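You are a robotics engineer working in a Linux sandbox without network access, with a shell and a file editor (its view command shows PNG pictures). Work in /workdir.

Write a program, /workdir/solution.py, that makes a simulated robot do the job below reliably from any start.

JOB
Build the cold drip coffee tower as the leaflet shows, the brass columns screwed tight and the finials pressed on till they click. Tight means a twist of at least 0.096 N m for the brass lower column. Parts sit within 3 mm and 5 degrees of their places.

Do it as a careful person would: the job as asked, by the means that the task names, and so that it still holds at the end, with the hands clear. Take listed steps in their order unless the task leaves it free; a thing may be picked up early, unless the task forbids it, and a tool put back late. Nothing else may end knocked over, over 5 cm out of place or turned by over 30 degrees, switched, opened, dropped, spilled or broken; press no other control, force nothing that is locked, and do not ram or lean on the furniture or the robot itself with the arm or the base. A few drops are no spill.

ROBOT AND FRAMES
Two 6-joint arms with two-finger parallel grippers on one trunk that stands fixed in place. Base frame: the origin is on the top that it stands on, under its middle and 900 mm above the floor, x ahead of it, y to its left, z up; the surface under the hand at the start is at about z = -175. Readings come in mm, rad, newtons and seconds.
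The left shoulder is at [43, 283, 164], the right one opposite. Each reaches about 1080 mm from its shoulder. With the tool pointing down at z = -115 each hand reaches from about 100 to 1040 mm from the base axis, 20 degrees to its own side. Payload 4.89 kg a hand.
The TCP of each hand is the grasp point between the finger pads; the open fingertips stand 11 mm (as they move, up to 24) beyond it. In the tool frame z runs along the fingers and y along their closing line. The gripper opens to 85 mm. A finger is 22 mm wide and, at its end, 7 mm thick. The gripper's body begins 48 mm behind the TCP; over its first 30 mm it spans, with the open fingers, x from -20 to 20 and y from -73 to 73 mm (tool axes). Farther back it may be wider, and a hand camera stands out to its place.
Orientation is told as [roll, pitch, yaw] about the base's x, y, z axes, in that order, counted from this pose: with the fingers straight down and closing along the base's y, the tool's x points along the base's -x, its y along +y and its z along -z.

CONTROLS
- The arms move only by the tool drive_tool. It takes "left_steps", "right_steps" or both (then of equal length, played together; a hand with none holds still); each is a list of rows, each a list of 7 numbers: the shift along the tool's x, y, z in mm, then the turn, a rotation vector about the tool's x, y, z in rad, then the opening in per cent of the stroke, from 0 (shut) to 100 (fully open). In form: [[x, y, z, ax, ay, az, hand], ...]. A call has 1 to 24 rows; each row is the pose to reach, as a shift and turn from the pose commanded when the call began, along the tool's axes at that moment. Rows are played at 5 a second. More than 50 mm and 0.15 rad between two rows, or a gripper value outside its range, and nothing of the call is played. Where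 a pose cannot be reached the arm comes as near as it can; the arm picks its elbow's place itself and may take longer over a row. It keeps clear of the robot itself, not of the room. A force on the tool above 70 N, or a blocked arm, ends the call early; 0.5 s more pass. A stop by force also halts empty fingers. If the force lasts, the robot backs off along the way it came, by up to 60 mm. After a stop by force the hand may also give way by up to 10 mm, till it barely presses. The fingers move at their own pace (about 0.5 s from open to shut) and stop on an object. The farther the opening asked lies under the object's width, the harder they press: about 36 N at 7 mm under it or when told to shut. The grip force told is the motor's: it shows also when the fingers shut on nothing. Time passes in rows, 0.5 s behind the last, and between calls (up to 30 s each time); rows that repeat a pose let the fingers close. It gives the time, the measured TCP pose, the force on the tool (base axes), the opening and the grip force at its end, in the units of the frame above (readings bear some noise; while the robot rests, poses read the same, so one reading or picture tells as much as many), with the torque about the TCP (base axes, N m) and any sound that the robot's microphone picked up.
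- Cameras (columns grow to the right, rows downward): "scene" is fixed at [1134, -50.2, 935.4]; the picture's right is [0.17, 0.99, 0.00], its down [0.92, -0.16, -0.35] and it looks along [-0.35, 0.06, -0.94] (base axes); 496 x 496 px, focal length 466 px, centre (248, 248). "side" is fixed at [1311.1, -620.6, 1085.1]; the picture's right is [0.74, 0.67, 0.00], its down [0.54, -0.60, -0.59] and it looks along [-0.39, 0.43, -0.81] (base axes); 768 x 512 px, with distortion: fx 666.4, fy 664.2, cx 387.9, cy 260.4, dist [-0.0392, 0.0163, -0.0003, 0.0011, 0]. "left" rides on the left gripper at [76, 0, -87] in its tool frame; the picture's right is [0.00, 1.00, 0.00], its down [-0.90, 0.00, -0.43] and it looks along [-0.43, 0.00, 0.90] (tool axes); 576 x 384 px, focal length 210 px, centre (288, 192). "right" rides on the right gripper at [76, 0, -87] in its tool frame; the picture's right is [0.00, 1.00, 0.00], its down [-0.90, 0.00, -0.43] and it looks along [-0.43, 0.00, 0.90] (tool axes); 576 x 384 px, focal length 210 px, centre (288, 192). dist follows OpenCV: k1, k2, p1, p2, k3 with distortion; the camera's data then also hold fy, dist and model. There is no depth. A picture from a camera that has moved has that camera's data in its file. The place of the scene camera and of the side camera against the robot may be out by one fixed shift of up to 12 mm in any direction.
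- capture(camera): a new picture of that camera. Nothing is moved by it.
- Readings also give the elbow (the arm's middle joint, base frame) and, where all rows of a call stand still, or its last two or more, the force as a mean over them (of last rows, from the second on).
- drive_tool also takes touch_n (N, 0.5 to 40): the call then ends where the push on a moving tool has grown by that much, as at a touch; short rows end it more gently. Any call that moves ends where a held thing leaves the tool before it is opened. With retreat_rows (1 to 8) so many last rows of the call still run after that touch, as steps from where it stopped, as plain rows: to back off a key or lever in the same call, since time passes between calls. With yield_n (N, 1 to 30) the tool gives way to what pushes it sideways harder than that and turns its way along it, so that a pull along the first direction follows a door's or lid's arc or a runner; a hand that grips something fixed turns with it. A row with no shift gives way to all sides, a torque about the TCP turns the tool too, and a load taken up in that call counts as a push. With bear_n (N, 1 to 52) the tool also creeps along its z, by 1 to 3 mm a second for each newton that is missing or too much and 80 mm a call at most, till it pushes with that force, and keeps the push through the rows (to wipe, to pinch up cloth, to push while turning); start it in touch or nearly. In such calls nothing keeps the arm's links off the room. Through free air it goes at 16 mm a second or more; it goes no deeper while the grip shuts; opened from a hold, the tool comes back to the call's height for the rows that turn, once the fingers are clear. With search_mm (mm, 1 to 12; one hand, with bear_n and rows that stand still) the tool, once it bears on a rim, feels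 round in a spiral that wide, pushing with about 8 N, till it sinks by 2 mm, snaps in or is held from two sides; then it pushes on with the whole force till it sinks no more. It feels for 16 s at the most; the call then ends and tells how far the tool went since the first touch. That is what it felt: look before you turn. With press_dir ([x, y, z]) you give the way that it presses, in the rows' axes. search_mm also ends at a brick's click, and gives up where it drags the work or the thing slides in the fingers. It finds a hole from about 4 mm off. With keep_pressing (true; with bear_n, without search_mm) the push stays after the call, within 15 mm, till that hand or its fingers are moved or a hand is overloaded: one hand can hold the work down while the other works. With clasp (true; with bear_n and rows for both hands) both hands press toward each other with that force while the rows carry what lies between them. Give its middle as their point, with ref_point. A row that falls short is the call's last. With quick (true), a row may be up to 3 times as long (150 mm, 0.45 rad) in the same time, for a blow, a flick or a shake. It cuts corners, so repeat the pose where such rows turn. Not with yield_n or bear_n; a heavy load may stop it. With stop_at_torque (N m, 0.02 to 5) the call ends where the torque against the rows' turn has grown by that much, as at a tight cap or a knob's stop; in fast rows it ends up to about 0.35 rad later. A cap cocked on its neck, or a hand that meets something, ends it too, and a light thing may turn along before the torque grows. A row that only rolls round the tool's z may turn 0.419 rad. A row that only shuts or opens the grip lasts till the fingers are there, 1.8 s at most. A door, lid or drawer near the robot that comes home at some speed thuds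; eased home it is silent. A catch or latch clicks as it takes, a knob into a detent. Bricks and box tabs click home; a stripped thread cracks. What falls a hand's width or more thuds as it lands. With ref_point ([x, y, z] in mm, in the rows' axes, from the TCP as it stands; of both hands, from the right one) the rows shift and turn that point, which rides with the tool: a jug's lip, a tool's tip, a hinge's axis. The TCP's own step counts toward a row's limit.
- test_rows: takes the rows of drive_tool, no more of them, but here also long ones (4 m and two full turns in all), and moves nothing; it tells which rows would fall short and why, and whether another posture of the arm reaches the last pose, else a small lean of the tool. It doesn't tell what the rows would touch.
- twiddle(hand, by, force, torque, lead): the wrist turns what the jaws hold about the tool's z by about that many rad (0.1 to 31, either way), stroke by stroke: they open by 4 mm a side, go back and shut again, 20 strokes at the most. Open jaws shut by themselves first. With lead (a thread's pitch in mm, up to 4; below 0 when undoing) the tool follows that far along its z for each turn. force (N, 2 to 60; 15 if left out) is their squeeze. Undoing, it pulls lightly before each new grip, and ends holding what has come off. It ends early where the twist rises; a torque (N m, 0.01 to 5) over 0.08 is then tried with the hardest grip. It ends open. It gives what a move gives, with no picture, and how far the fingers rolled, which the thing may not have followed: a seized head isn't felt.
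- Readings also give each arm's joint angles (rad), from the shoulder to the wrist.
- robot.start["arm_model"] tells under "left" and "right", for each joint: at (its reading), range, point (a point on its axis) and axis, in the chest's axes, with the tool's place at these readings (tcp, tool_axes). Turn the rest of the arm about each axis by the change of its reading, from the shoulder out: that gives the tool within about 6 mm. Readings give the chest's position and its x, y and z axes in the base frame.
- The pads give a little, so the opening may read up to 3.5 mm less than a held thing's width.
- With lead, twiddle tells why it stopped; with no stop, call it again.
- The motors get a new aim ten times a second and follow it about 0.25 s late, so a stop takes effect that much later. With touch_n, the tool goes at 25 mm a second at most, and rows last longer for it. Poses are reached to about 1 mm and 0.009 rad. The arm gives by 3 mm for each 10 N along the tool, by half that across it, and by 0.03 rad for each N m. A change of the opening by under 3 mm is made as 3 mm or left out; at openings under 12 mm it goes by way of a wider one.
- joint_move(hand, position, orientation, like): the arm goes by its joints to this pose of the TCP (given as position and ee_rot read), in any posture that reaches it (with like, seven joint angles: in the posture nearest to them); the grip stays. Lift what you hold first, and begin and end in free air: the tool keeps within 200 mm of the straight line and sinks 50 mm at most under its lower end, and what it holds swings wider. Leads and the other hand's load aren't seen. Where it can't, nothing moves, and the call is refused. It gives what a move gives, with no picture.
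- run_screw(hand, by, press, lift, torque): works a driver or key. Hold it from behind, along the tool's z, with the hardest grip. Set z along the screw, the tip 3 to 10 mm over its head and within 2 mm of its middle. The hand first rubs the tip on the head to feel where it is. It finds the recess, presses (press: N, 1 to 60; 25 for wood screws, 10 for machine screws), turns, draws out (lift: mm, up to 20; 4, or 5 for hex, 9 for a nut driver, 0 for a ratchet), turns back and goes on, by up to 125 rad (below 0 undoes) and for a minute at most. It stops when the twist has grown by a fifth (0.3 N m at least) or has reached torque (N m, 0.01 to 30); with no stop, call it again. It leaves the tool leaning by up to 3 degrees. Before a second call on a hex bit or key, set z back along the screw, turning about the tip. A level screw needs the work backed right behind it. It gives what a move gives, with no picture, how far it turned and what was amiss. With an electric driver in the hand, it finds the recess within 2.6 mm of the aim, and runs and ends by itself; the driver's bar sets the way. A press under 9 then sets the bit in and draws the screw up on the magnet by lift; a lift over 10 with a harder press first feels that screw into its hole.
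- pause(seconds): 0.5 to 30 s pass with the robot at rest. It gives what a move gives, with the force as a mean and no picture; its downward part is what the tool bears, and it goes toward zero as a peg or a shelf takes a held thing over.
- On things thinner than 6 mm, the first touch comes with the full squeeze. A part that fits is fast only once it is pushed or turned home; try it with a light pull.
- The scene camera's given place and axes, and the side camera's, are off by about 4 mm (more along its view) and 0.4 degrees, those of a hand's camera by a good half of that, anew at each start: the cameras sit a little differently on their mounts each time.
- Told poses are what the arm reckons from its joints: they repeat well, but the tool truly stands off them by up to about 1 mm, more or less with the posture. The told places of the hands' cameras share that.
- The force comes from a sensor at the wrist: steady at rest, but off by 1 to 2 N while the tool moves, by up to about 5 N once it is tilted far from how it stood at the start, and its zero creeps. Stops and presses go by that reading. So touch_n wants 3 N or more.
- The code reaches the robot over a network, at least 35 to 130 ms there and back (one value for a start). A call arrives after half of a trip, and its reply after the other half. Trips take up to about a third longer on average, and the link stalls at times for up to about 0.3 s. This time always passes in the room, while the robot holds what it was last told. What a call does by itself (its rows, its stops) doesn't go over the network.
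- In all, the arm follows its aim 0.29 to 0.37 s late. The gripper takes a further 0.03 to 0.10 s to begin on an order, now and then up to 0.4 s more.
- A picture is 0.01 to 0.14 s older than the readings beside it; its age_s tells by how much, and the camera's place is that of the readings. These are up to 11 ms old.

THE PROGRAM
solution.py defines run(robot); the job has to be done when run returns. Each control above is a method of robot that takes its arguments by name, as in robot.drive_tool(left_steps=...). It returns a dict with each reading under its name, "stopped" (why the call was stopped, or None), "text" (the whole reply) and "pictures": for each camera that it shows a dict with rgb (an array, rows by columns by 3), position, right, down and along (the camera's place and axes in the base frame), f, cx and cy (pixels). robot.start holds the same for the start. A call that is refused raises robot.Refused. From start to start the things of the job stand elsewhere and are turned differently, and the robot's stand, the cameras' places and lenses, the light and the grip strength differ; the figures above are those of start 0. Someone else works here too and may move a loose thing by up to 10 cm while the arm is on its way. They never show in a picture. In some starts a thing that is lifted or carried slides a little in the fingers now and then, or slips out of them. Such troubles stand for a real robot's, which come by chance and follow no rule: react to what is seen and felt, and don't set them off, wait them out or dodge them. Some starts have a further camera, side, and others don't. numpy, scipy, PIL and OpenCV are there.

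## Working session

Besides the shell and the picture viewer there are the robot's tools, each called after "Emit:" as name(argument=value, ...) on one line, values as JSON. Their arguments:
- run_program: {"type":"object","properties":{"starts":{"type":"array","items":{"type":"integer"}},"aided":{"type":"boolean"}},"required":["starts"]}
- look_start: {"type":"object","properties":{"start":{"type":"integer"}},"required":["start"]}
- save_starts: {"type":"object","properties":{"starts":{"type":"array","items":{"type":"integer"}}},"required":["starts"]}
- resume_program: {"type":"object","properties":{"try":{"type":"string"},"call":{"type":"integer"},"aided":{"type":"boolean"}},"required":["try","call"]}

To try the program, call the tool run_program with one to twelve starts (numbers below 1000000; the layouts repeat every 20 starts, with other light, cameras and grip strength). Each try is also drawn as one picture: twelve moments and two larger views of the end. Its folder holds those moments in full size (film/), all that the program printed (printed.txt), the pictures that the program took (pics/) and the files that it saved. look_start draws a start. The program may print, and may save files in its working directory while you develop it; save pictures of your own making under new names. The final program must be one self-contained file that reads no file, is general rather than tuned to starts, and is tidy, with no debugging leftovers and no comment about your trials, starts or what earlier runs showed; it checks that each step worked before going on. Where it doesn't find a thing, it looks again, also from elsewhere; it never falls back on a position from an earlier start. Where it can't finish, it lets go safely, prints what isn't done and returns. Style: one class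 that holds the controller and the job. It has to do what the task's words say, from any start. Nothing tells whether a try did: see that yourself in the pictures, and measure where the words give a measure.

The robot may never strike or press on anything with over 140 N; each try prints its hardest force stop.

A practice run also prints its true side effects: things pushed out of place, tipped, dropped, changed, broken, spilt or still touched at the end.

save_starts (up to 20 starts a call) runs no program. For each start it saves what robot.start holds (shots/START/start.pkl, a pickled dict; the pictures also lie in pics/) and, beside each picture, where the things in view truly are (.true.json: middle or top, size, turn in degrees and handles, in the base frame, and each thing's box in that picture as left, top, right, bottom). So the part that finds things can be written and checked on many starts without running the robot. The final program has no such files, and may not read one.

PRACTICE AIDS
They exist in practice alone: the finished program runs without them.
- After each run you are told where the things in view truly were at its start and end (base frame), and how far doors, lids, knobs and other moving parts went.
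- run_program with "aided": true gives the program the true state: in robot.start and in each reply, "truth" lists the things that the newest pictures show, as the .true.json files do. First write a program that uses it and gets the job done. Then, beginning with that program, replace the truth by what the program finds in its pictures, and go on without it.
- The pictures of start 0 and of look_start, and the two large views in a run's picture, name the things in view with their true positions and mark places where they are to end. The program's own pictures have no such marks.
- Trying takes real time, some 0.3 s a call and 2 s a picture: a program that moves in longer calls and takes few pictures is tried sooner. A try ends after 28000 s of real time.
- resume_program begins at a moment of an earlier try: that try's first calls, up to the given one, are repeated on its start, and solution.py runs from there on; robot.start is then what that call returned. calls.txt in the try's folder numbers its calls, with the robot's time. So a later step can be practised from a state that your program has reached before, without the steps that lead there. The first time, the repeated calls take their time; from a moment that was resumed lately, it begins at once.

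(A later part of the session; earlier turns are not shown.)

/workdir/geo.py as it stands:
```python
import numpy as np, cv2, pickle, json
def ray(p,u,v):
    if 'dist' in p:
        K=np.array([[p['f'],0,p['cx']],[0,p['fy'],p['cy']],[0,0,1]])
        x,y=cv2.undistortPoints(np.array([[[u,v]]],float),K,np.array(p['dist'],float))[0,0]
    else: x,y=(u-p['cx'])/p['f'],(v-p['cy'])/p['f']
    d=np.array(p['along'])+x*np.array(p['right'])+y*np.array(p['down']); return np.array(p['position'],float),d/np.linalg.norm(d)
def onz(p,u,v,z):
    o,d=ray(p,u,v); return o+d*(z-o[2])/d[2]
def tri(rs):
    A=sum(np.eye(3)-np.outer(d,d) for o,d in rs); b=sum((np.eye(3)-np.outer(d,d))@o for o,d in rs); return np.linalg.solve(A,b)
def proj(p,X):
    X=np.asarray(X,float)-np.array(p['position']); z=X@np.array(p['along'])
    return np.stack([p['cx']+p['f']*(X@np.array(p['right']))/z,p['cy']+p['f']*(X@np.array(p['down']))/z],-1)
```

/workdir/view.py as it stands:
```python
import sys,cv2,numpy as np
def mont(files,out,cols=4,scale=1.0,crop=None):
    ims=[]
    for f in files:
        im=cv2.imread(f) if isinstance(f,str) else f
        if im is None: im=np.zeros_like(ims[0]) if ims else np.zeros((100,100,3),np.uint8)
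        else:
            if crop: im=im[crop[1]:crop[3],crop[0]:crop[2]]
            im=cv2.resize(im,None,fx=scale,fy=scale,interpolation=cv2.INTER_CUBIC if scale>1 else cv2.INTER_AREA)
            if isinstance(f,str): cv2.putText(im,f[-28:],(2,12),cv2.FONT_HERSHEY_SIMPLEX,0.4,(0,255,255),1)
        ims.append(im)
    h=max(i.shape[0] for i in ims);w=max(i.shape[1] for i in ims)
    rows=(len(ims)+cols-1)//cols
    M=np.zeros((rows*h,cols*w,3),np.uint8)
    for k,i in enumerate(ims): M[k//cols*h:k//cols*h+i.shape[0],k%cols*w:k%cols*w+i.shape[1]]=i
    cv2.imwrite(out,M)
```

View /workdir/v/a.png

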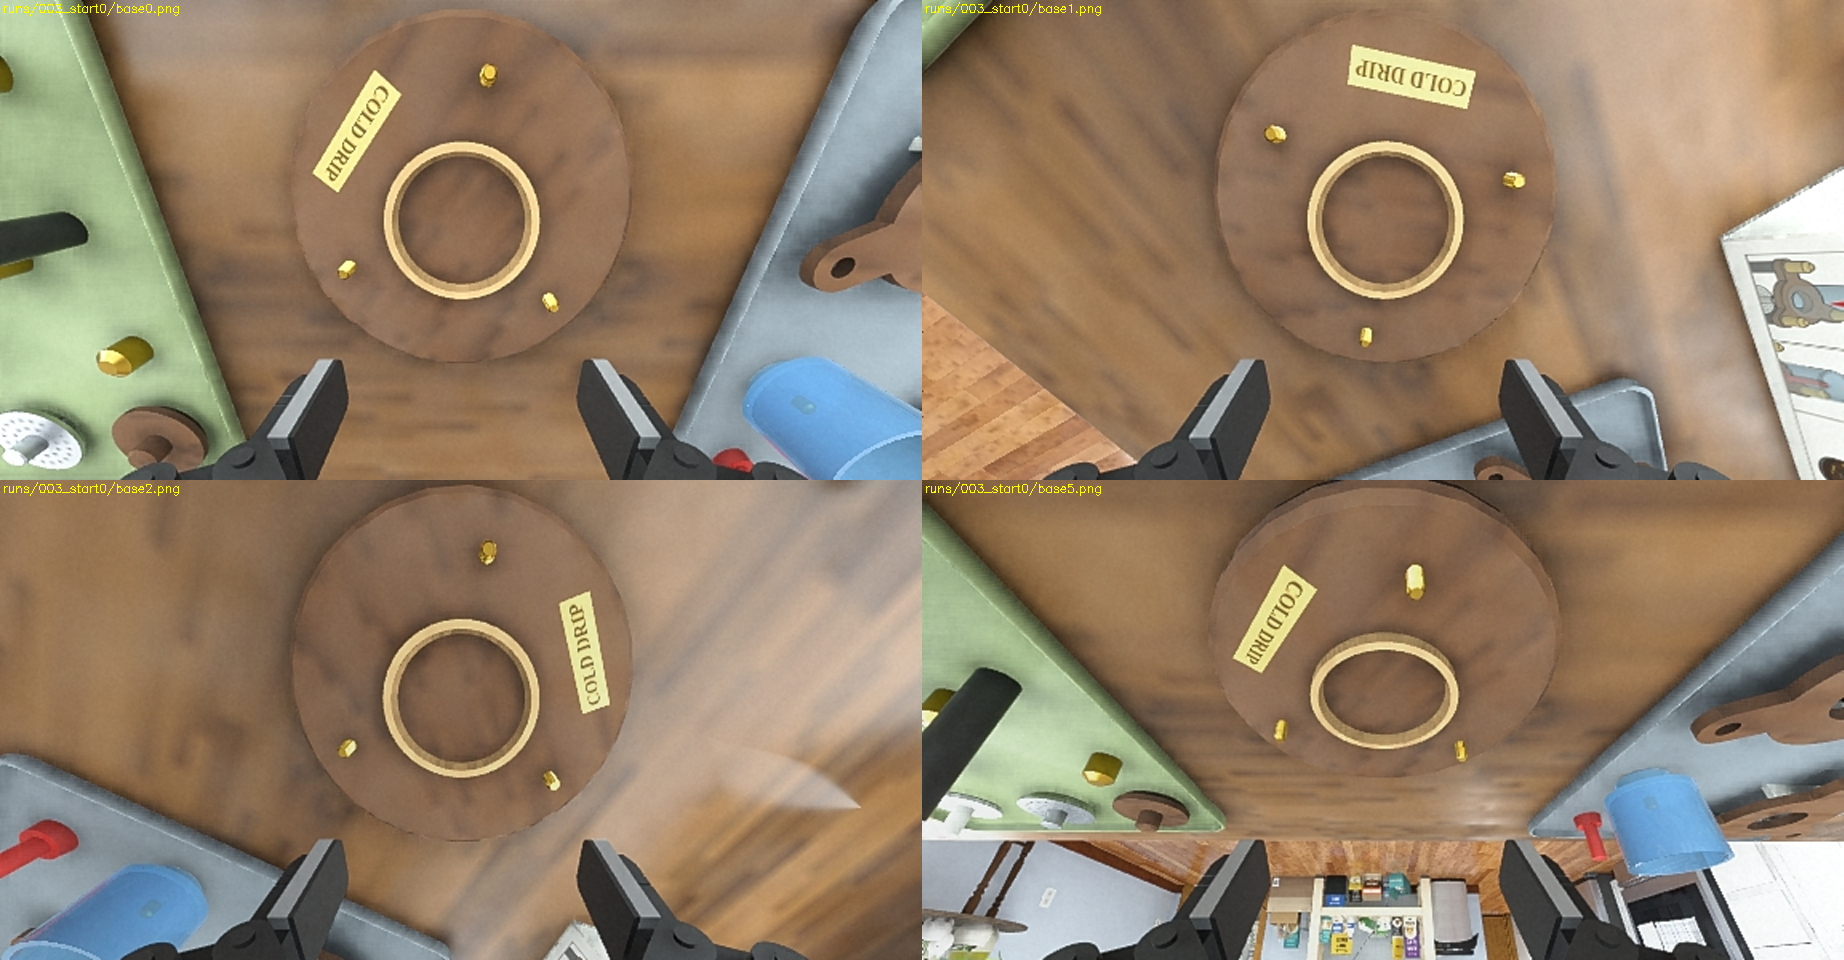

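View /workdir/v/b.png

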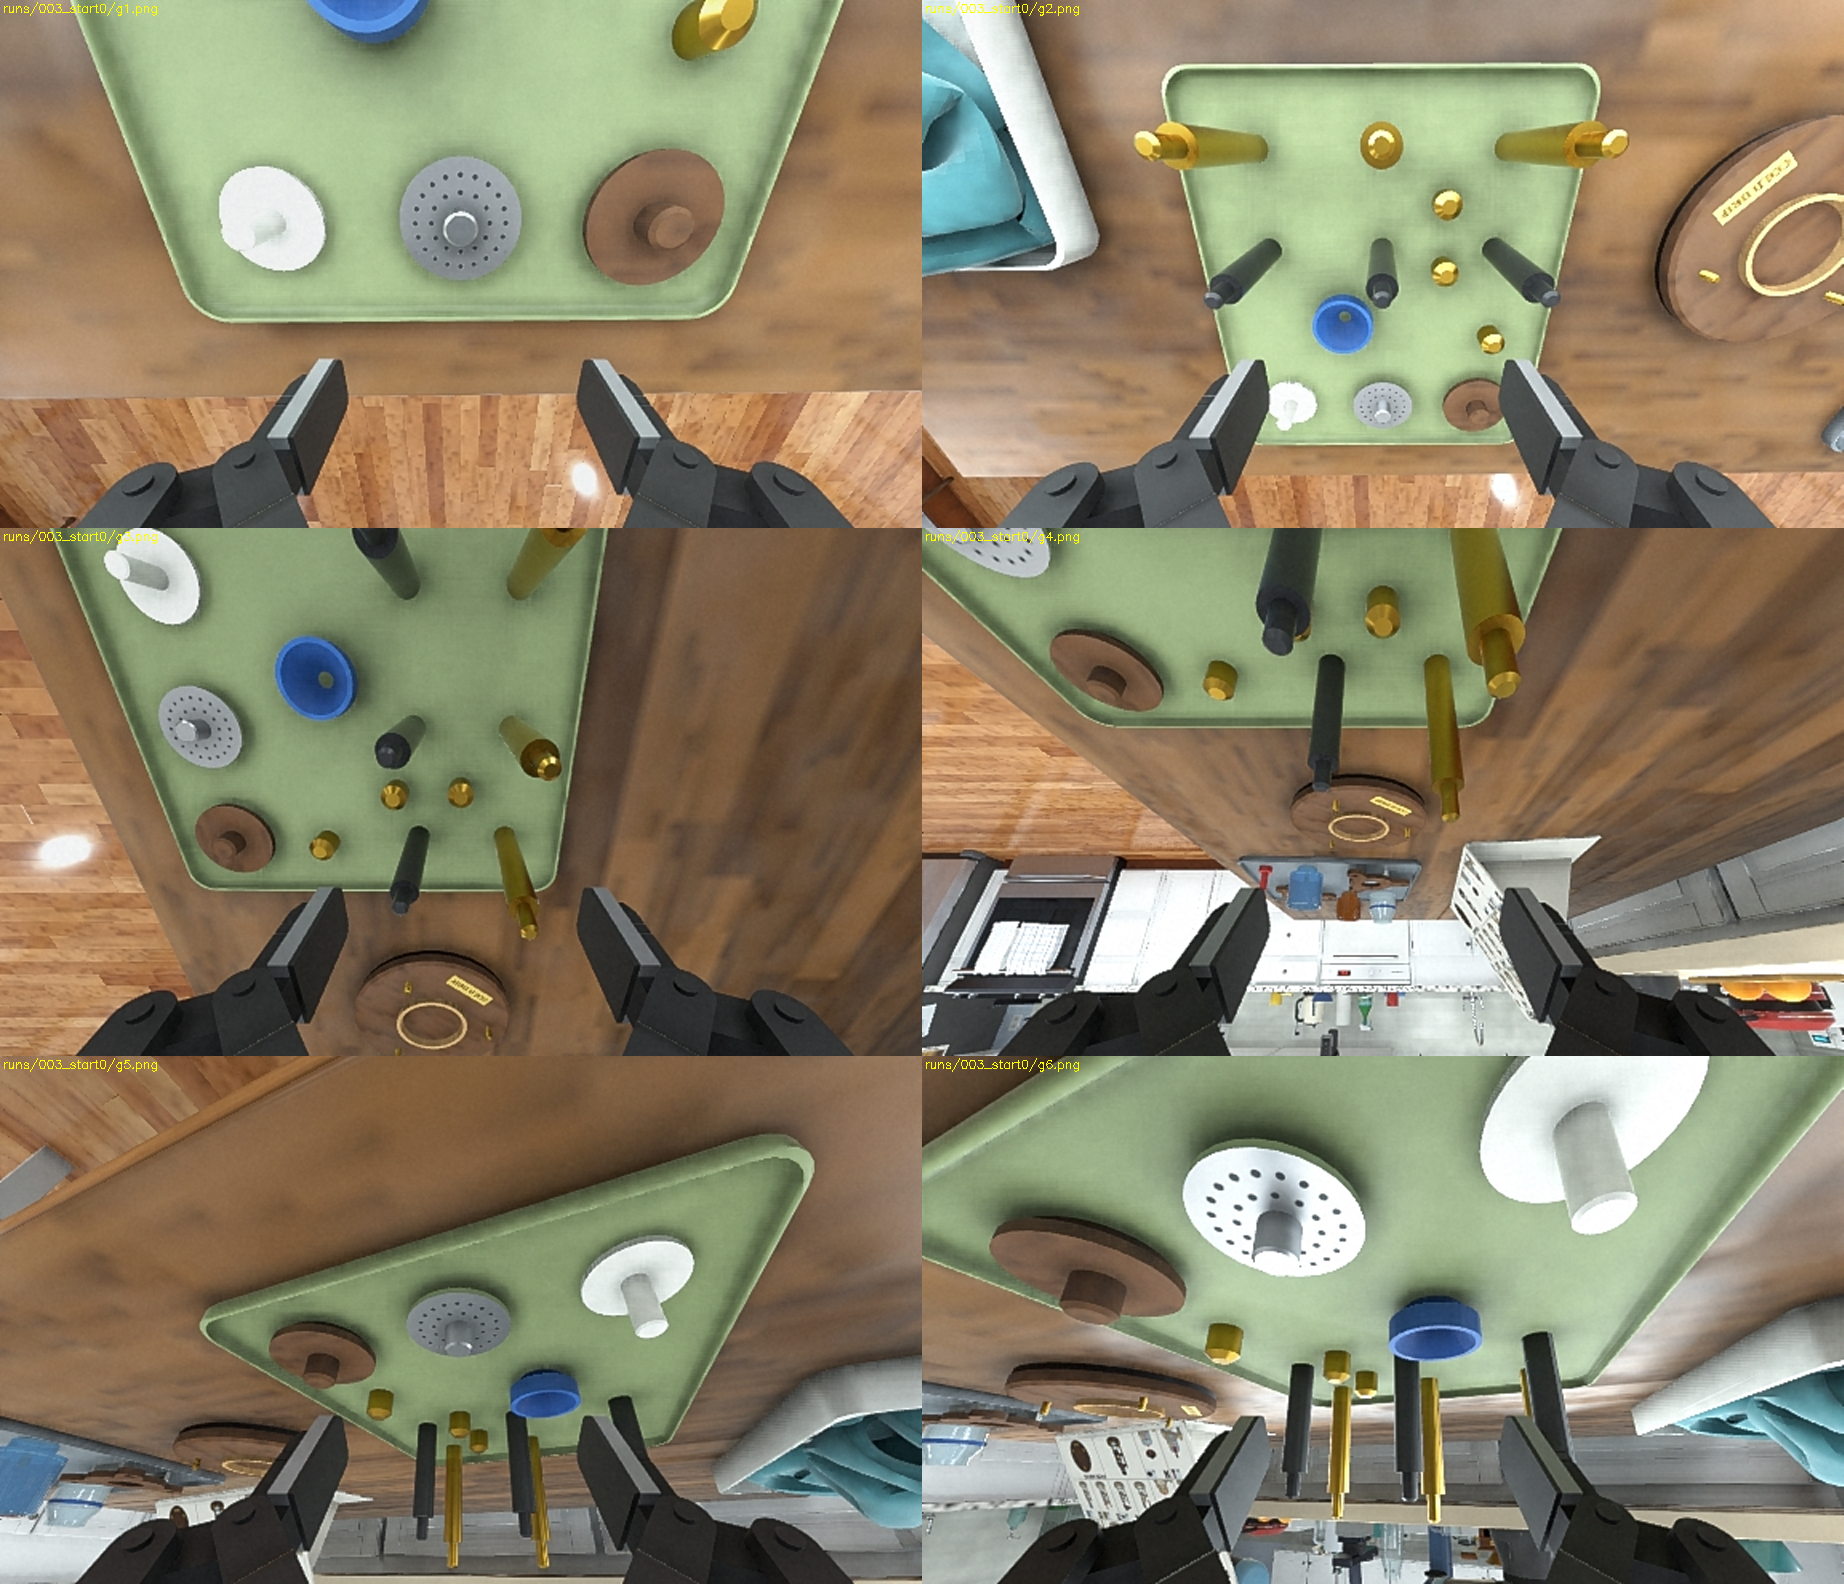

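View /workdir/v/c.png

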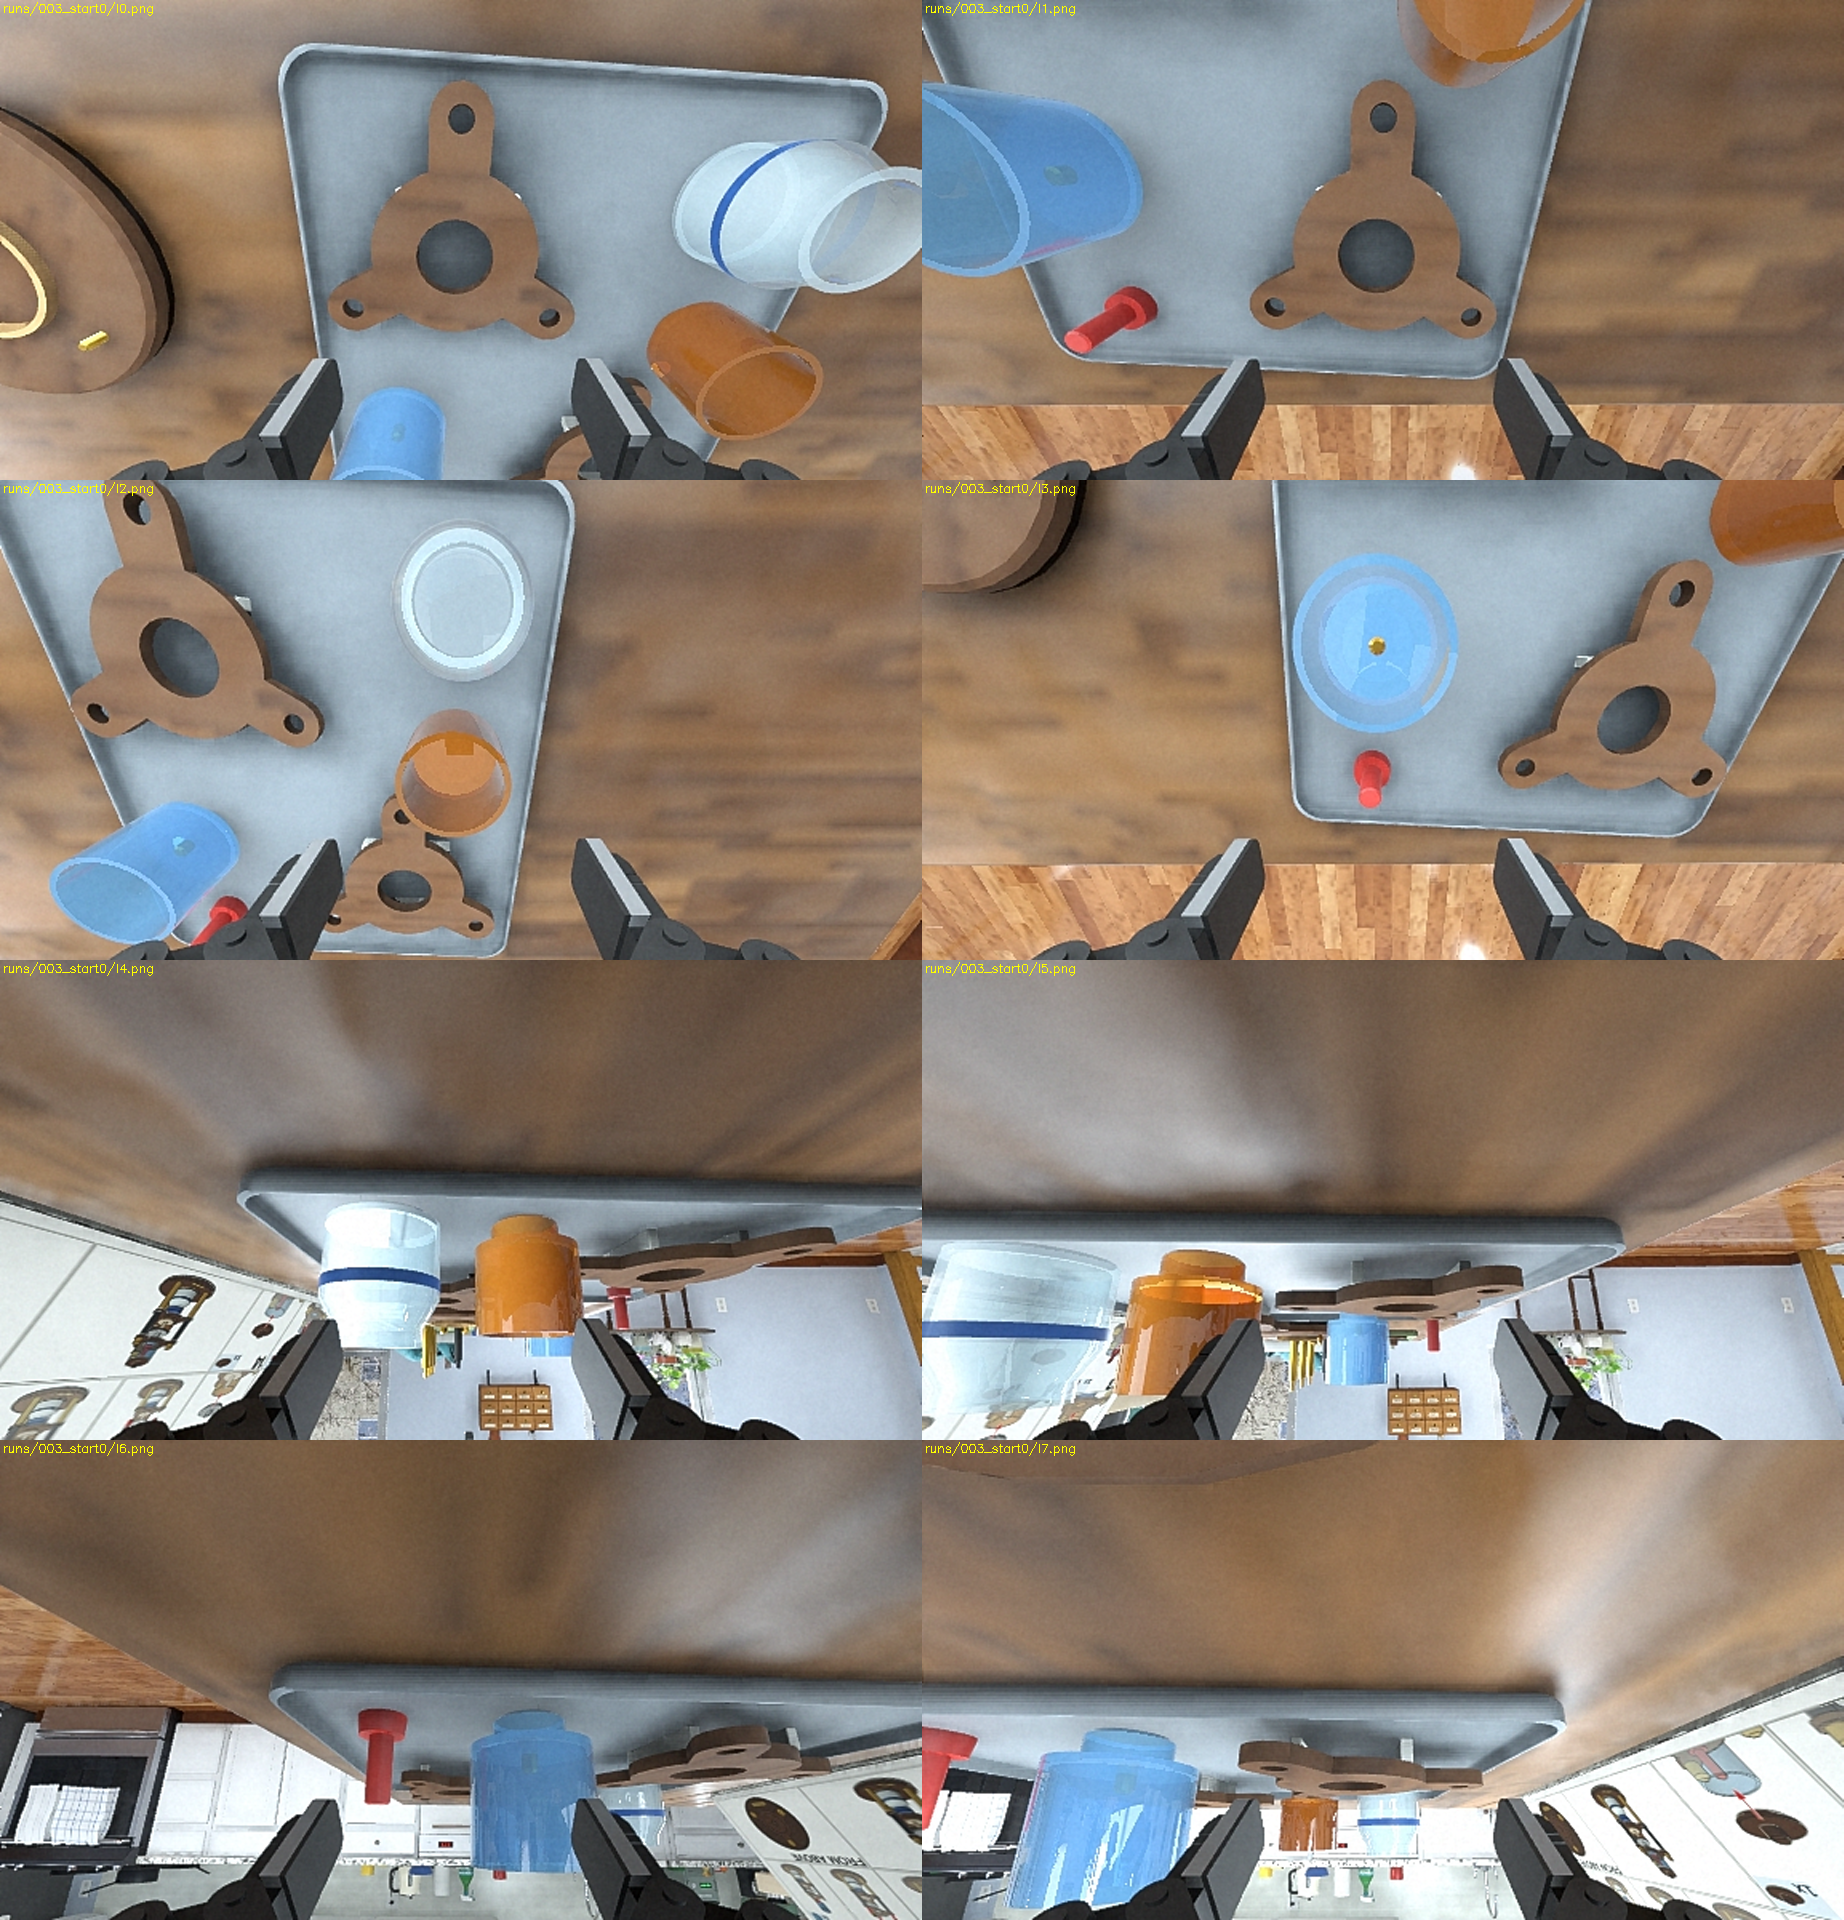

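```bash
cd /workdir; cat > rect.py <<'E'
from geo import *
def load(f): return pickle.load(open(f,'rb'))
def plane(p,o,ex,ey,w,h,s):
    """picture resampled on a plane; o at the centre, s px per mm"""
    a=(np.arange(int(w*s))-w*s/2)/s; b=(np.arange(int(h*s))-h*s/2)/s
    X=np.array(o,float)+a[None,:,None]*np.array(ex,float)+b[:,None,None]*np.array(ey,float)
    uv=proj(p,X).astype(np.float32)-0.5
    im=cv2.remap(p['rgb'][...,::-1].copy(),uv[...,0],uv[...,1],cv2.INTER_CUBIC)
    return im
def grid(im,s,step=10):
    H,W=im.shape[:2]
    for k in range(-20,21):
        x=int(round(W/2+k*step*s));y=int(round(H/2+k*step*s))
        for j in range(-20,21):
            yy=int(round(H/2+j*step*s))
            cv2.drawMarker(im,(x,yy),(255,0,255),cv2.MARKER_CROSS,5 if (j or k) else 13,1)
    return im
def elev(p,c,w=80,h=80,s=5):
    d=np.array(c,float)-p['position'];d[2]=0;d/=np.linalg.norm(d)
    return grid(plane(p,c,[d[1],-d[0],0],[0,0,-1],w,h,s),s)
E
python3 -c "
from rect import *
from view import mont
d='runs/003_start0/'
L=lambda n:load(d+n+'.pkl')
ims=[elev(L('l4'),[641,337,-141]),elev(L('l4'),[716,333,-141]),elev(L('l6'),[775,159,-141]),elev(L('l6'),[848,155,-141]),
elev(L('g6'),[732,-371,-151]),elev(L('g6'),[820,-255,-151]),elev(L('g6'),[820,-340,-151]),elev(L('g5'),[820,-425,-151])]
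mont(ims,'v/a.png',4)
"
```

```text
(no output)
```

View /workdir/v/a.png

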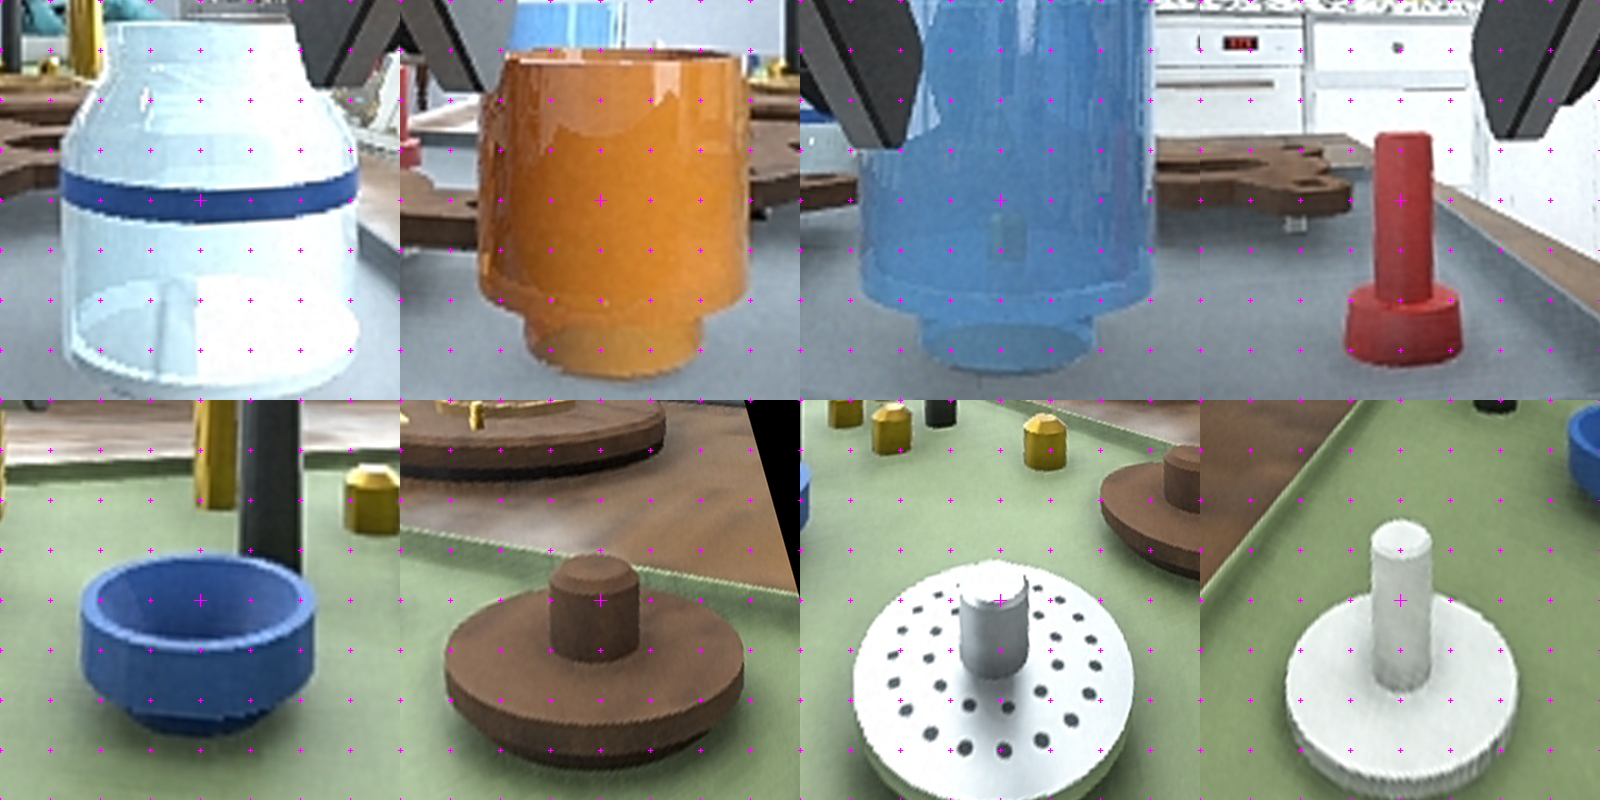

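```bash
cd /workdir; python3 -c "
from rect import *
from view import mont
d='runs/003_start0/'
L=lambda n:load(d+n+'.pkl')
a=np.radians(-40);ex=[np.cos(a),np.sin(a),0];ey=[np.sin(a),-np.cos(a),0]
a=np.radians(87);sx=[np.cos(a),np.sin(a),0];sy=[np.sin(a),-np.cos(a),0]
ims=[grid(plane(L('base0'),[669,-48,-155],ex,ey,170,170,4),4),grid(plane(L('l0'),[647+14,197,-151],sx,sy,170,170,4),4)]
mont(ims,'v/a.png',2)
ims=[elev(L('g4'),[605,-255,-111],50,130,5),elev(L('g4'),[675,-255,-111],50,130,5),elev(L('g6'),[675,-255,-111],50,130,5),elev(L('g6'),onz(L('g6'),(1224-922)/1.6,(1330-1056)/1.6,-171)+[0,0,20],50,130,5),elev(L('base5'),[669,-48,-155],100,130,5)]
cv2.imwrite('v/b.png',np.hstack(ims))
"
```

```text
(no output)
```

View /workdir/v/a.png

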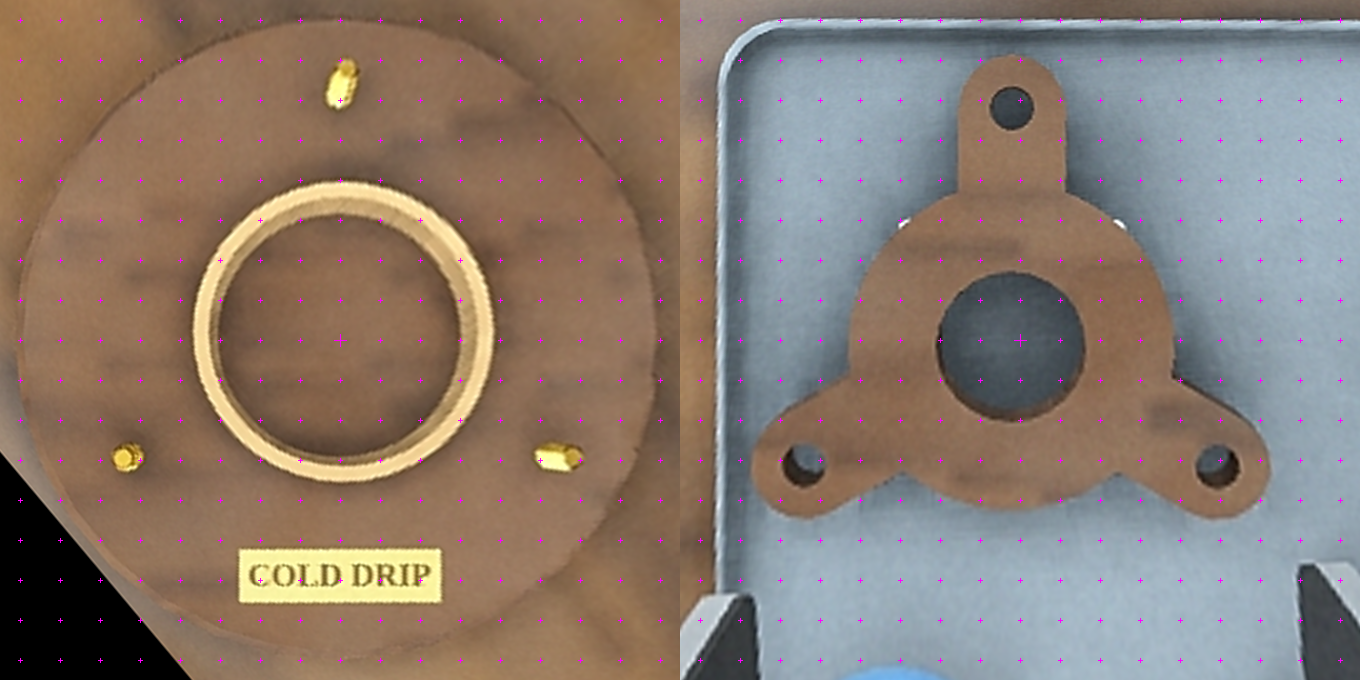

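View /workdir/v/b.png

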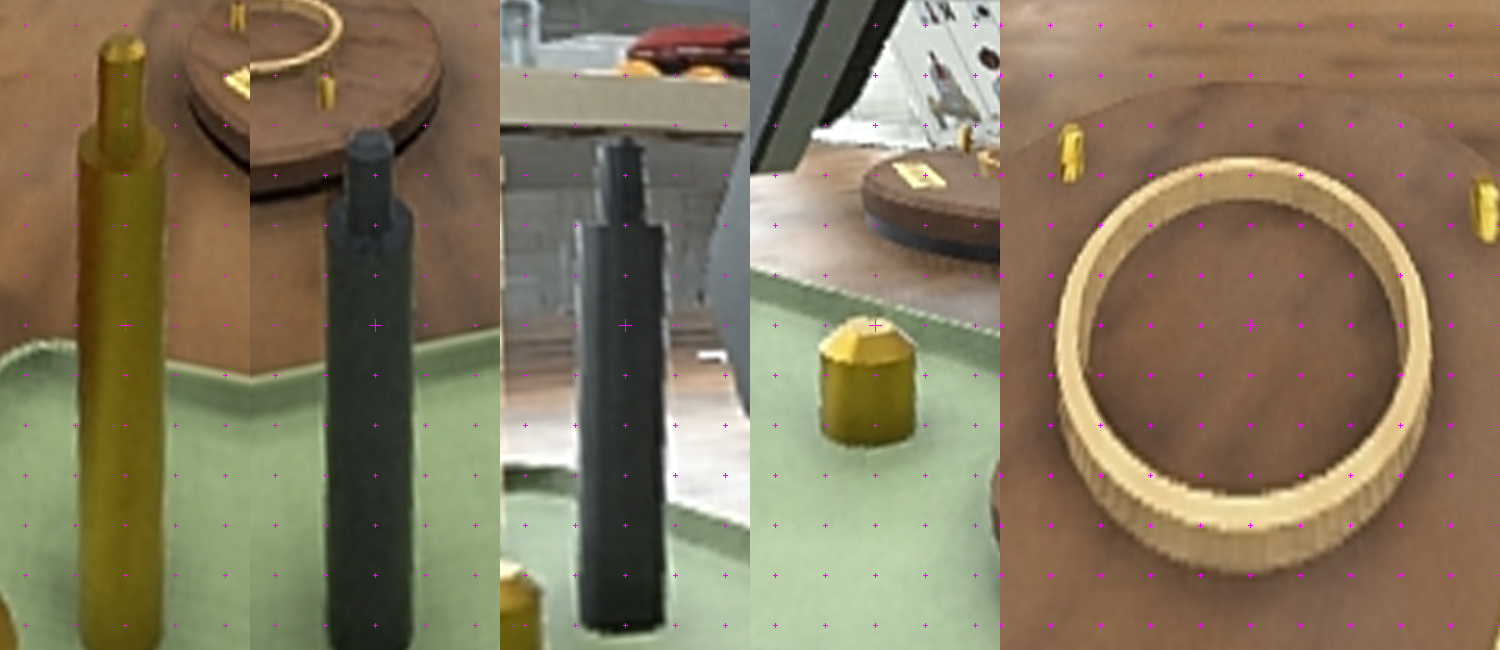

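```bash
mkdir -p /workdir/dev; cd /workdir/dev; cat > dims.py <<'E'
import sys; sys.path.insert(0,'..')
import numpy as np, cv2, pickle
from scipy.spatial.transform import Rotation as Rot
from scipy.optimize import least_squares
from scipy.ndimage import map_coordinates
def load(n,d='../runs/003_start0/'):
    p=pickle.load(open(d+n+'.pkl','rb'))
    p['A']=np.array([p['right'],p['down'],p['along']])
    U,_,V=np.linalg.svd(p['A']);p['A']=U@V
    p['lab']=cv2.cvtColor(p['rgb'].astype(np.float32)/255,cv2.COLOR_RGB2Lab)
    p['name']=n
    return p
M=np.array([[0,1,0],[-.903,0,-.4297],[-.4297,0,.903]])
def cam(p,c):
    A=Rot.from_rotvec(np.array(c[3:])*1e-3).as_matrix()@p['A']
    Rt=p['A'].T@M
    return p['position']+Rt@np.array(c[:3]),A
def proj(p,c,X):
    o,A=cam(p,c);Y=(X-o)@A.T
    return np.stack([p['cx']-.5+p['f']*Y[:,0]/Y[:,2],p['cy']-.5+p['f']*Y[:,1]/Y[:,2]],-1)
def circ(c,r,z,n=48,a0=0,a1=2*np.pi):
    a=a0+(a1-a0)*(np.arange(n)+.5)/n
    return np.c_[c[0]+r*np.cos(a),c[1]+r*np.sin(a),np.full(n,z)],np.c_[-np.sin(a),np.cos(a),np.zeros(n)]
def line(a,b,n):
    a=np.array(a,float);b=np.array(b,float);t=(np.arange(n)+.5)[:,None]/n
    return a+(b-a)*t,np.tile((b-a)/np.linalg.norm(b-a),(n,1))
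def sil(c,r,z0,z1,o,n=6):
    d=o[:2]-np.array(c[:2]);D=np.hypot(*d);ph=np.arctan2(d[1],d[0]);k=np.arccos(min(1,r/D));out=[]
    for s in(-1,1):
        x,y=c[0]+r*np.cos(ph+s*k),c[1]+r*np.sin(ph+s*k);out.append(line([x,y,z0],[x,y,z1],n))
    return out
def arc(c,r,z,o,near=True,n=24,half=1.3):
    ph=np.arctan2(o[1]-c[1],o[0]-c[0])+(0 if near else np.pi);return circ(c,r,z,n,ph-half,ph+half)
def find(p,uv,nm,rng):
    s=np.arange(-rng-1,rng+1.01,.25);t=np.c_[-nm[:,1],nm[:,0]]
    prof=0
    for k in(-1,0,1):
        q=uv[:,None]+s[None,:,None]*nm[:,None]+k*t[:,None]
        prof=prof+cv2.remap(p['lab'],q[...,0].astype(np.float32),q[...,1].astype(np.float32),cv2.INTER_CUBIC)/3
    g=np.linalg.norm(prof[:,4:]-prof[:,:-4],axis=-1);s=s[2:-2]
    pk=(g[:,1:-1]>=g[:,:-2])&(g[:,1:-1]>g[:,2:])
    w=g[:,1:-1]*pk*np.exp(-.5*(s[1:-1]/rng)**2);i=w.argmax(1)+1;r=np.arange(len(i))
    a,b,c=g[r,i-1],g[r,i],g[r,i+1]
    off=s[i]+.25*.5*(a-c)/np.minimum(a-2*b+c,-1e-6)
    ok=(w.max(1)>2.5)&(uv[:,0]>3)&(uv[:,0]<572)&(uv[:,1]>3)&(uv[:,1]<222+0*uv[:,0])
    return off,ok,b
def fit(views,model,P,free,prior={},ranges=(6,4,2.5,1.5,1.5),verbose=True):
    P=dict(P)
    def pts(P,p):
        c=[P.get('c%d'%i,0) for i in range(6)];o,_=cam(p,c);e=model(P,o,p)
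        X=np.vstack([x for x,t in e]);T=np.vstack([t for x,t in e]);ids=np.concatenate([np.full(len(x),i) for i,(x,t) in enumerate(e)])
        uv=proj(p,c,X);d=proj(p,c,X+.1*T)-uv;d/=np.linalg.norm(d,axis=1)[:,None]+1e-9
        return uv,np.c_[d[:,1],-d[:,0]],ids
    P0=dict(P)
    for rng in ranges:
        obs=[]
        for p in views:
            uv,nm,ids=pts(P,p);off,ok,g=find(p,uv,nm,rng);obs.append((uv+off[:,None]*nm,nm,ok,ids))
        def res(x,split=False):
            Q=dict(P);Q.update(zip(free,x))
            r=[(((pts(Q,p)[0]-t)*nm).sum(1))[ok] for p,(t,nm,ok,_) in zip(views,obs)]
            if split: return r
            return np.concatenate(r+[[(Q[k]-P0[k])/s*.3 for k,s in prior.items()]])
        s=least_squares(res,[P[k] for k in free],loss='cauchy',f_scale=max(.4,rng/4),diff_step=None,x_scale=1.,max_nfev=12)
        P.update(zip(free,s.x))
    if verbose:
        print({k:round(float(P[k]),2) for k in free}); print('  mad',[round(float(np.median(abs(r))),2) for r in res(s.x,True)])
    return P,pts
def draw(p,pts,P,s=4):
    uv,nm,ids=pts(P,p);lo=np.maximum(uv.min(0)-8,0).astype(int);hi=np.minimum(uv.max(0)+8,[575,383]).astype(int)
    im=cv2.resize(p['rgb'][lo[1]:hi[1],lo[0]:hi[0],::-1].copy(),None,fx=s,fy=s,interpolation=cv2.INTER_CUBIC)
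    for q in (uv-lo+.5)*s-.5: cv2.circle(im,(int(round(q[0])),int(round(q[1]))),1,(255,0,255),-1)
    return im
def base(P,o,p):
    c=np.array([P['x'],P['y']]);z=P['z'];a=np.radians(P['yaw']);e=[]
    e+=[circ(c,P['ro'],z+P['hr'],72) if 0 else arc(c,P['ro'],z+P['hr'],o,False,36,1.57),arc(c,P['ro'],z+P['hr'],o,True,36,1.57),circ(c,P['ri'],z+P['hr'],72),arc(c,P['rb'],z,o,False,30,1.2)]
    R=np.array([[np.cos(a),-np.sin(a)],[np.sin(a),np.cos(a)]])
    q=[np.r_[c+R@[sx*P['lw'],-P['ld']+sy*P['lh']],z+P['lz']] for sx,sy in((-1,-1),(1,-1),(1,1),(-1,1))]
    e+=[line(q[i],q[(i+1)%4],20 if i%2==0 else 5) for i in range(4)]
    for k in range(3):
        s=c+P['R']*np.array([np.cos(a+np.pi/2+k*2*np.pi/3),np.sin(a+np.pi/2+k*2*np.pi/3)])
        e+=sil(s,P['rs'],z+1,z+P['hs']-1.5,o,4)+[arc(s,P['rs'],z,o,True,5,1.),arc(s,P['rt'],z+P['hs'],o,False,5,1.)]
    return e
if __name__=='__main__':
    V=[load('base%d'%i) for i in range(6)]
    P=dict(x=669,y=-48,z=-155,yaw=-40,ro=35.5,ri=32,rb=30,hr=8,lw=25.2,lh=6.7,ld=58.5,lz=.3,R=60,rs=3,rt=2.3,hs=12,**{'c%d'%i:0 for i in range(6)})
    cs=['c%d'%i for i in range(6)]
    P,pts=fit(V,base,P,cs+['x','y','yaw','z'],prior={'c2':3})
    P,pts=fit(V,base,P,[k for k in P if k!='lz'],prior={'c2':3},ranges=(3,2,1.5,1.5))
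    pickle.dump(P,open('base.pkl','wb'))
    from view import mont
    mont([draw(V[i],pts,P) for i in (0,5)],'../v/a.png',2)
E
time python3 dims.py
```

```text
{'c0': -0.93, 'c1': -1.92, 'c2': 1.77, 'c3': -6.55, 'c4': -9.86, 'c5': 6.78, 'x': 669.04, 'y': -47.53, 'yaw': -39.34, 'z': -156.59}
  mad [0.23, 0.25, 0.25, 0.36, 0.33, 0.33]
{'x': 669.07, 'y': -47.48, 'z': -154.1, 'yaw': -39.3, 'ro': 35.49, 'ri': 31.82, 'rb': 29.77, 'hr': 5.72, 'lw': 24.73, 'lh': 6.49, 'ld': 58.97, 'R': 59.09, 'rs': 2.96, 'rt': 1.98, 'hs': 11.43, 'c0': 0.21, 'c1': -1.58, 'c2': 2.01, 'c3': 1.62, 'c4': -8.03, 'c5': 8.27}
  mad [0.07, 0.1, 0.09, 0.19, 0.12, 0.14]
real	0m4.799s
user	0m8.504s
sys	0m0.100s
```

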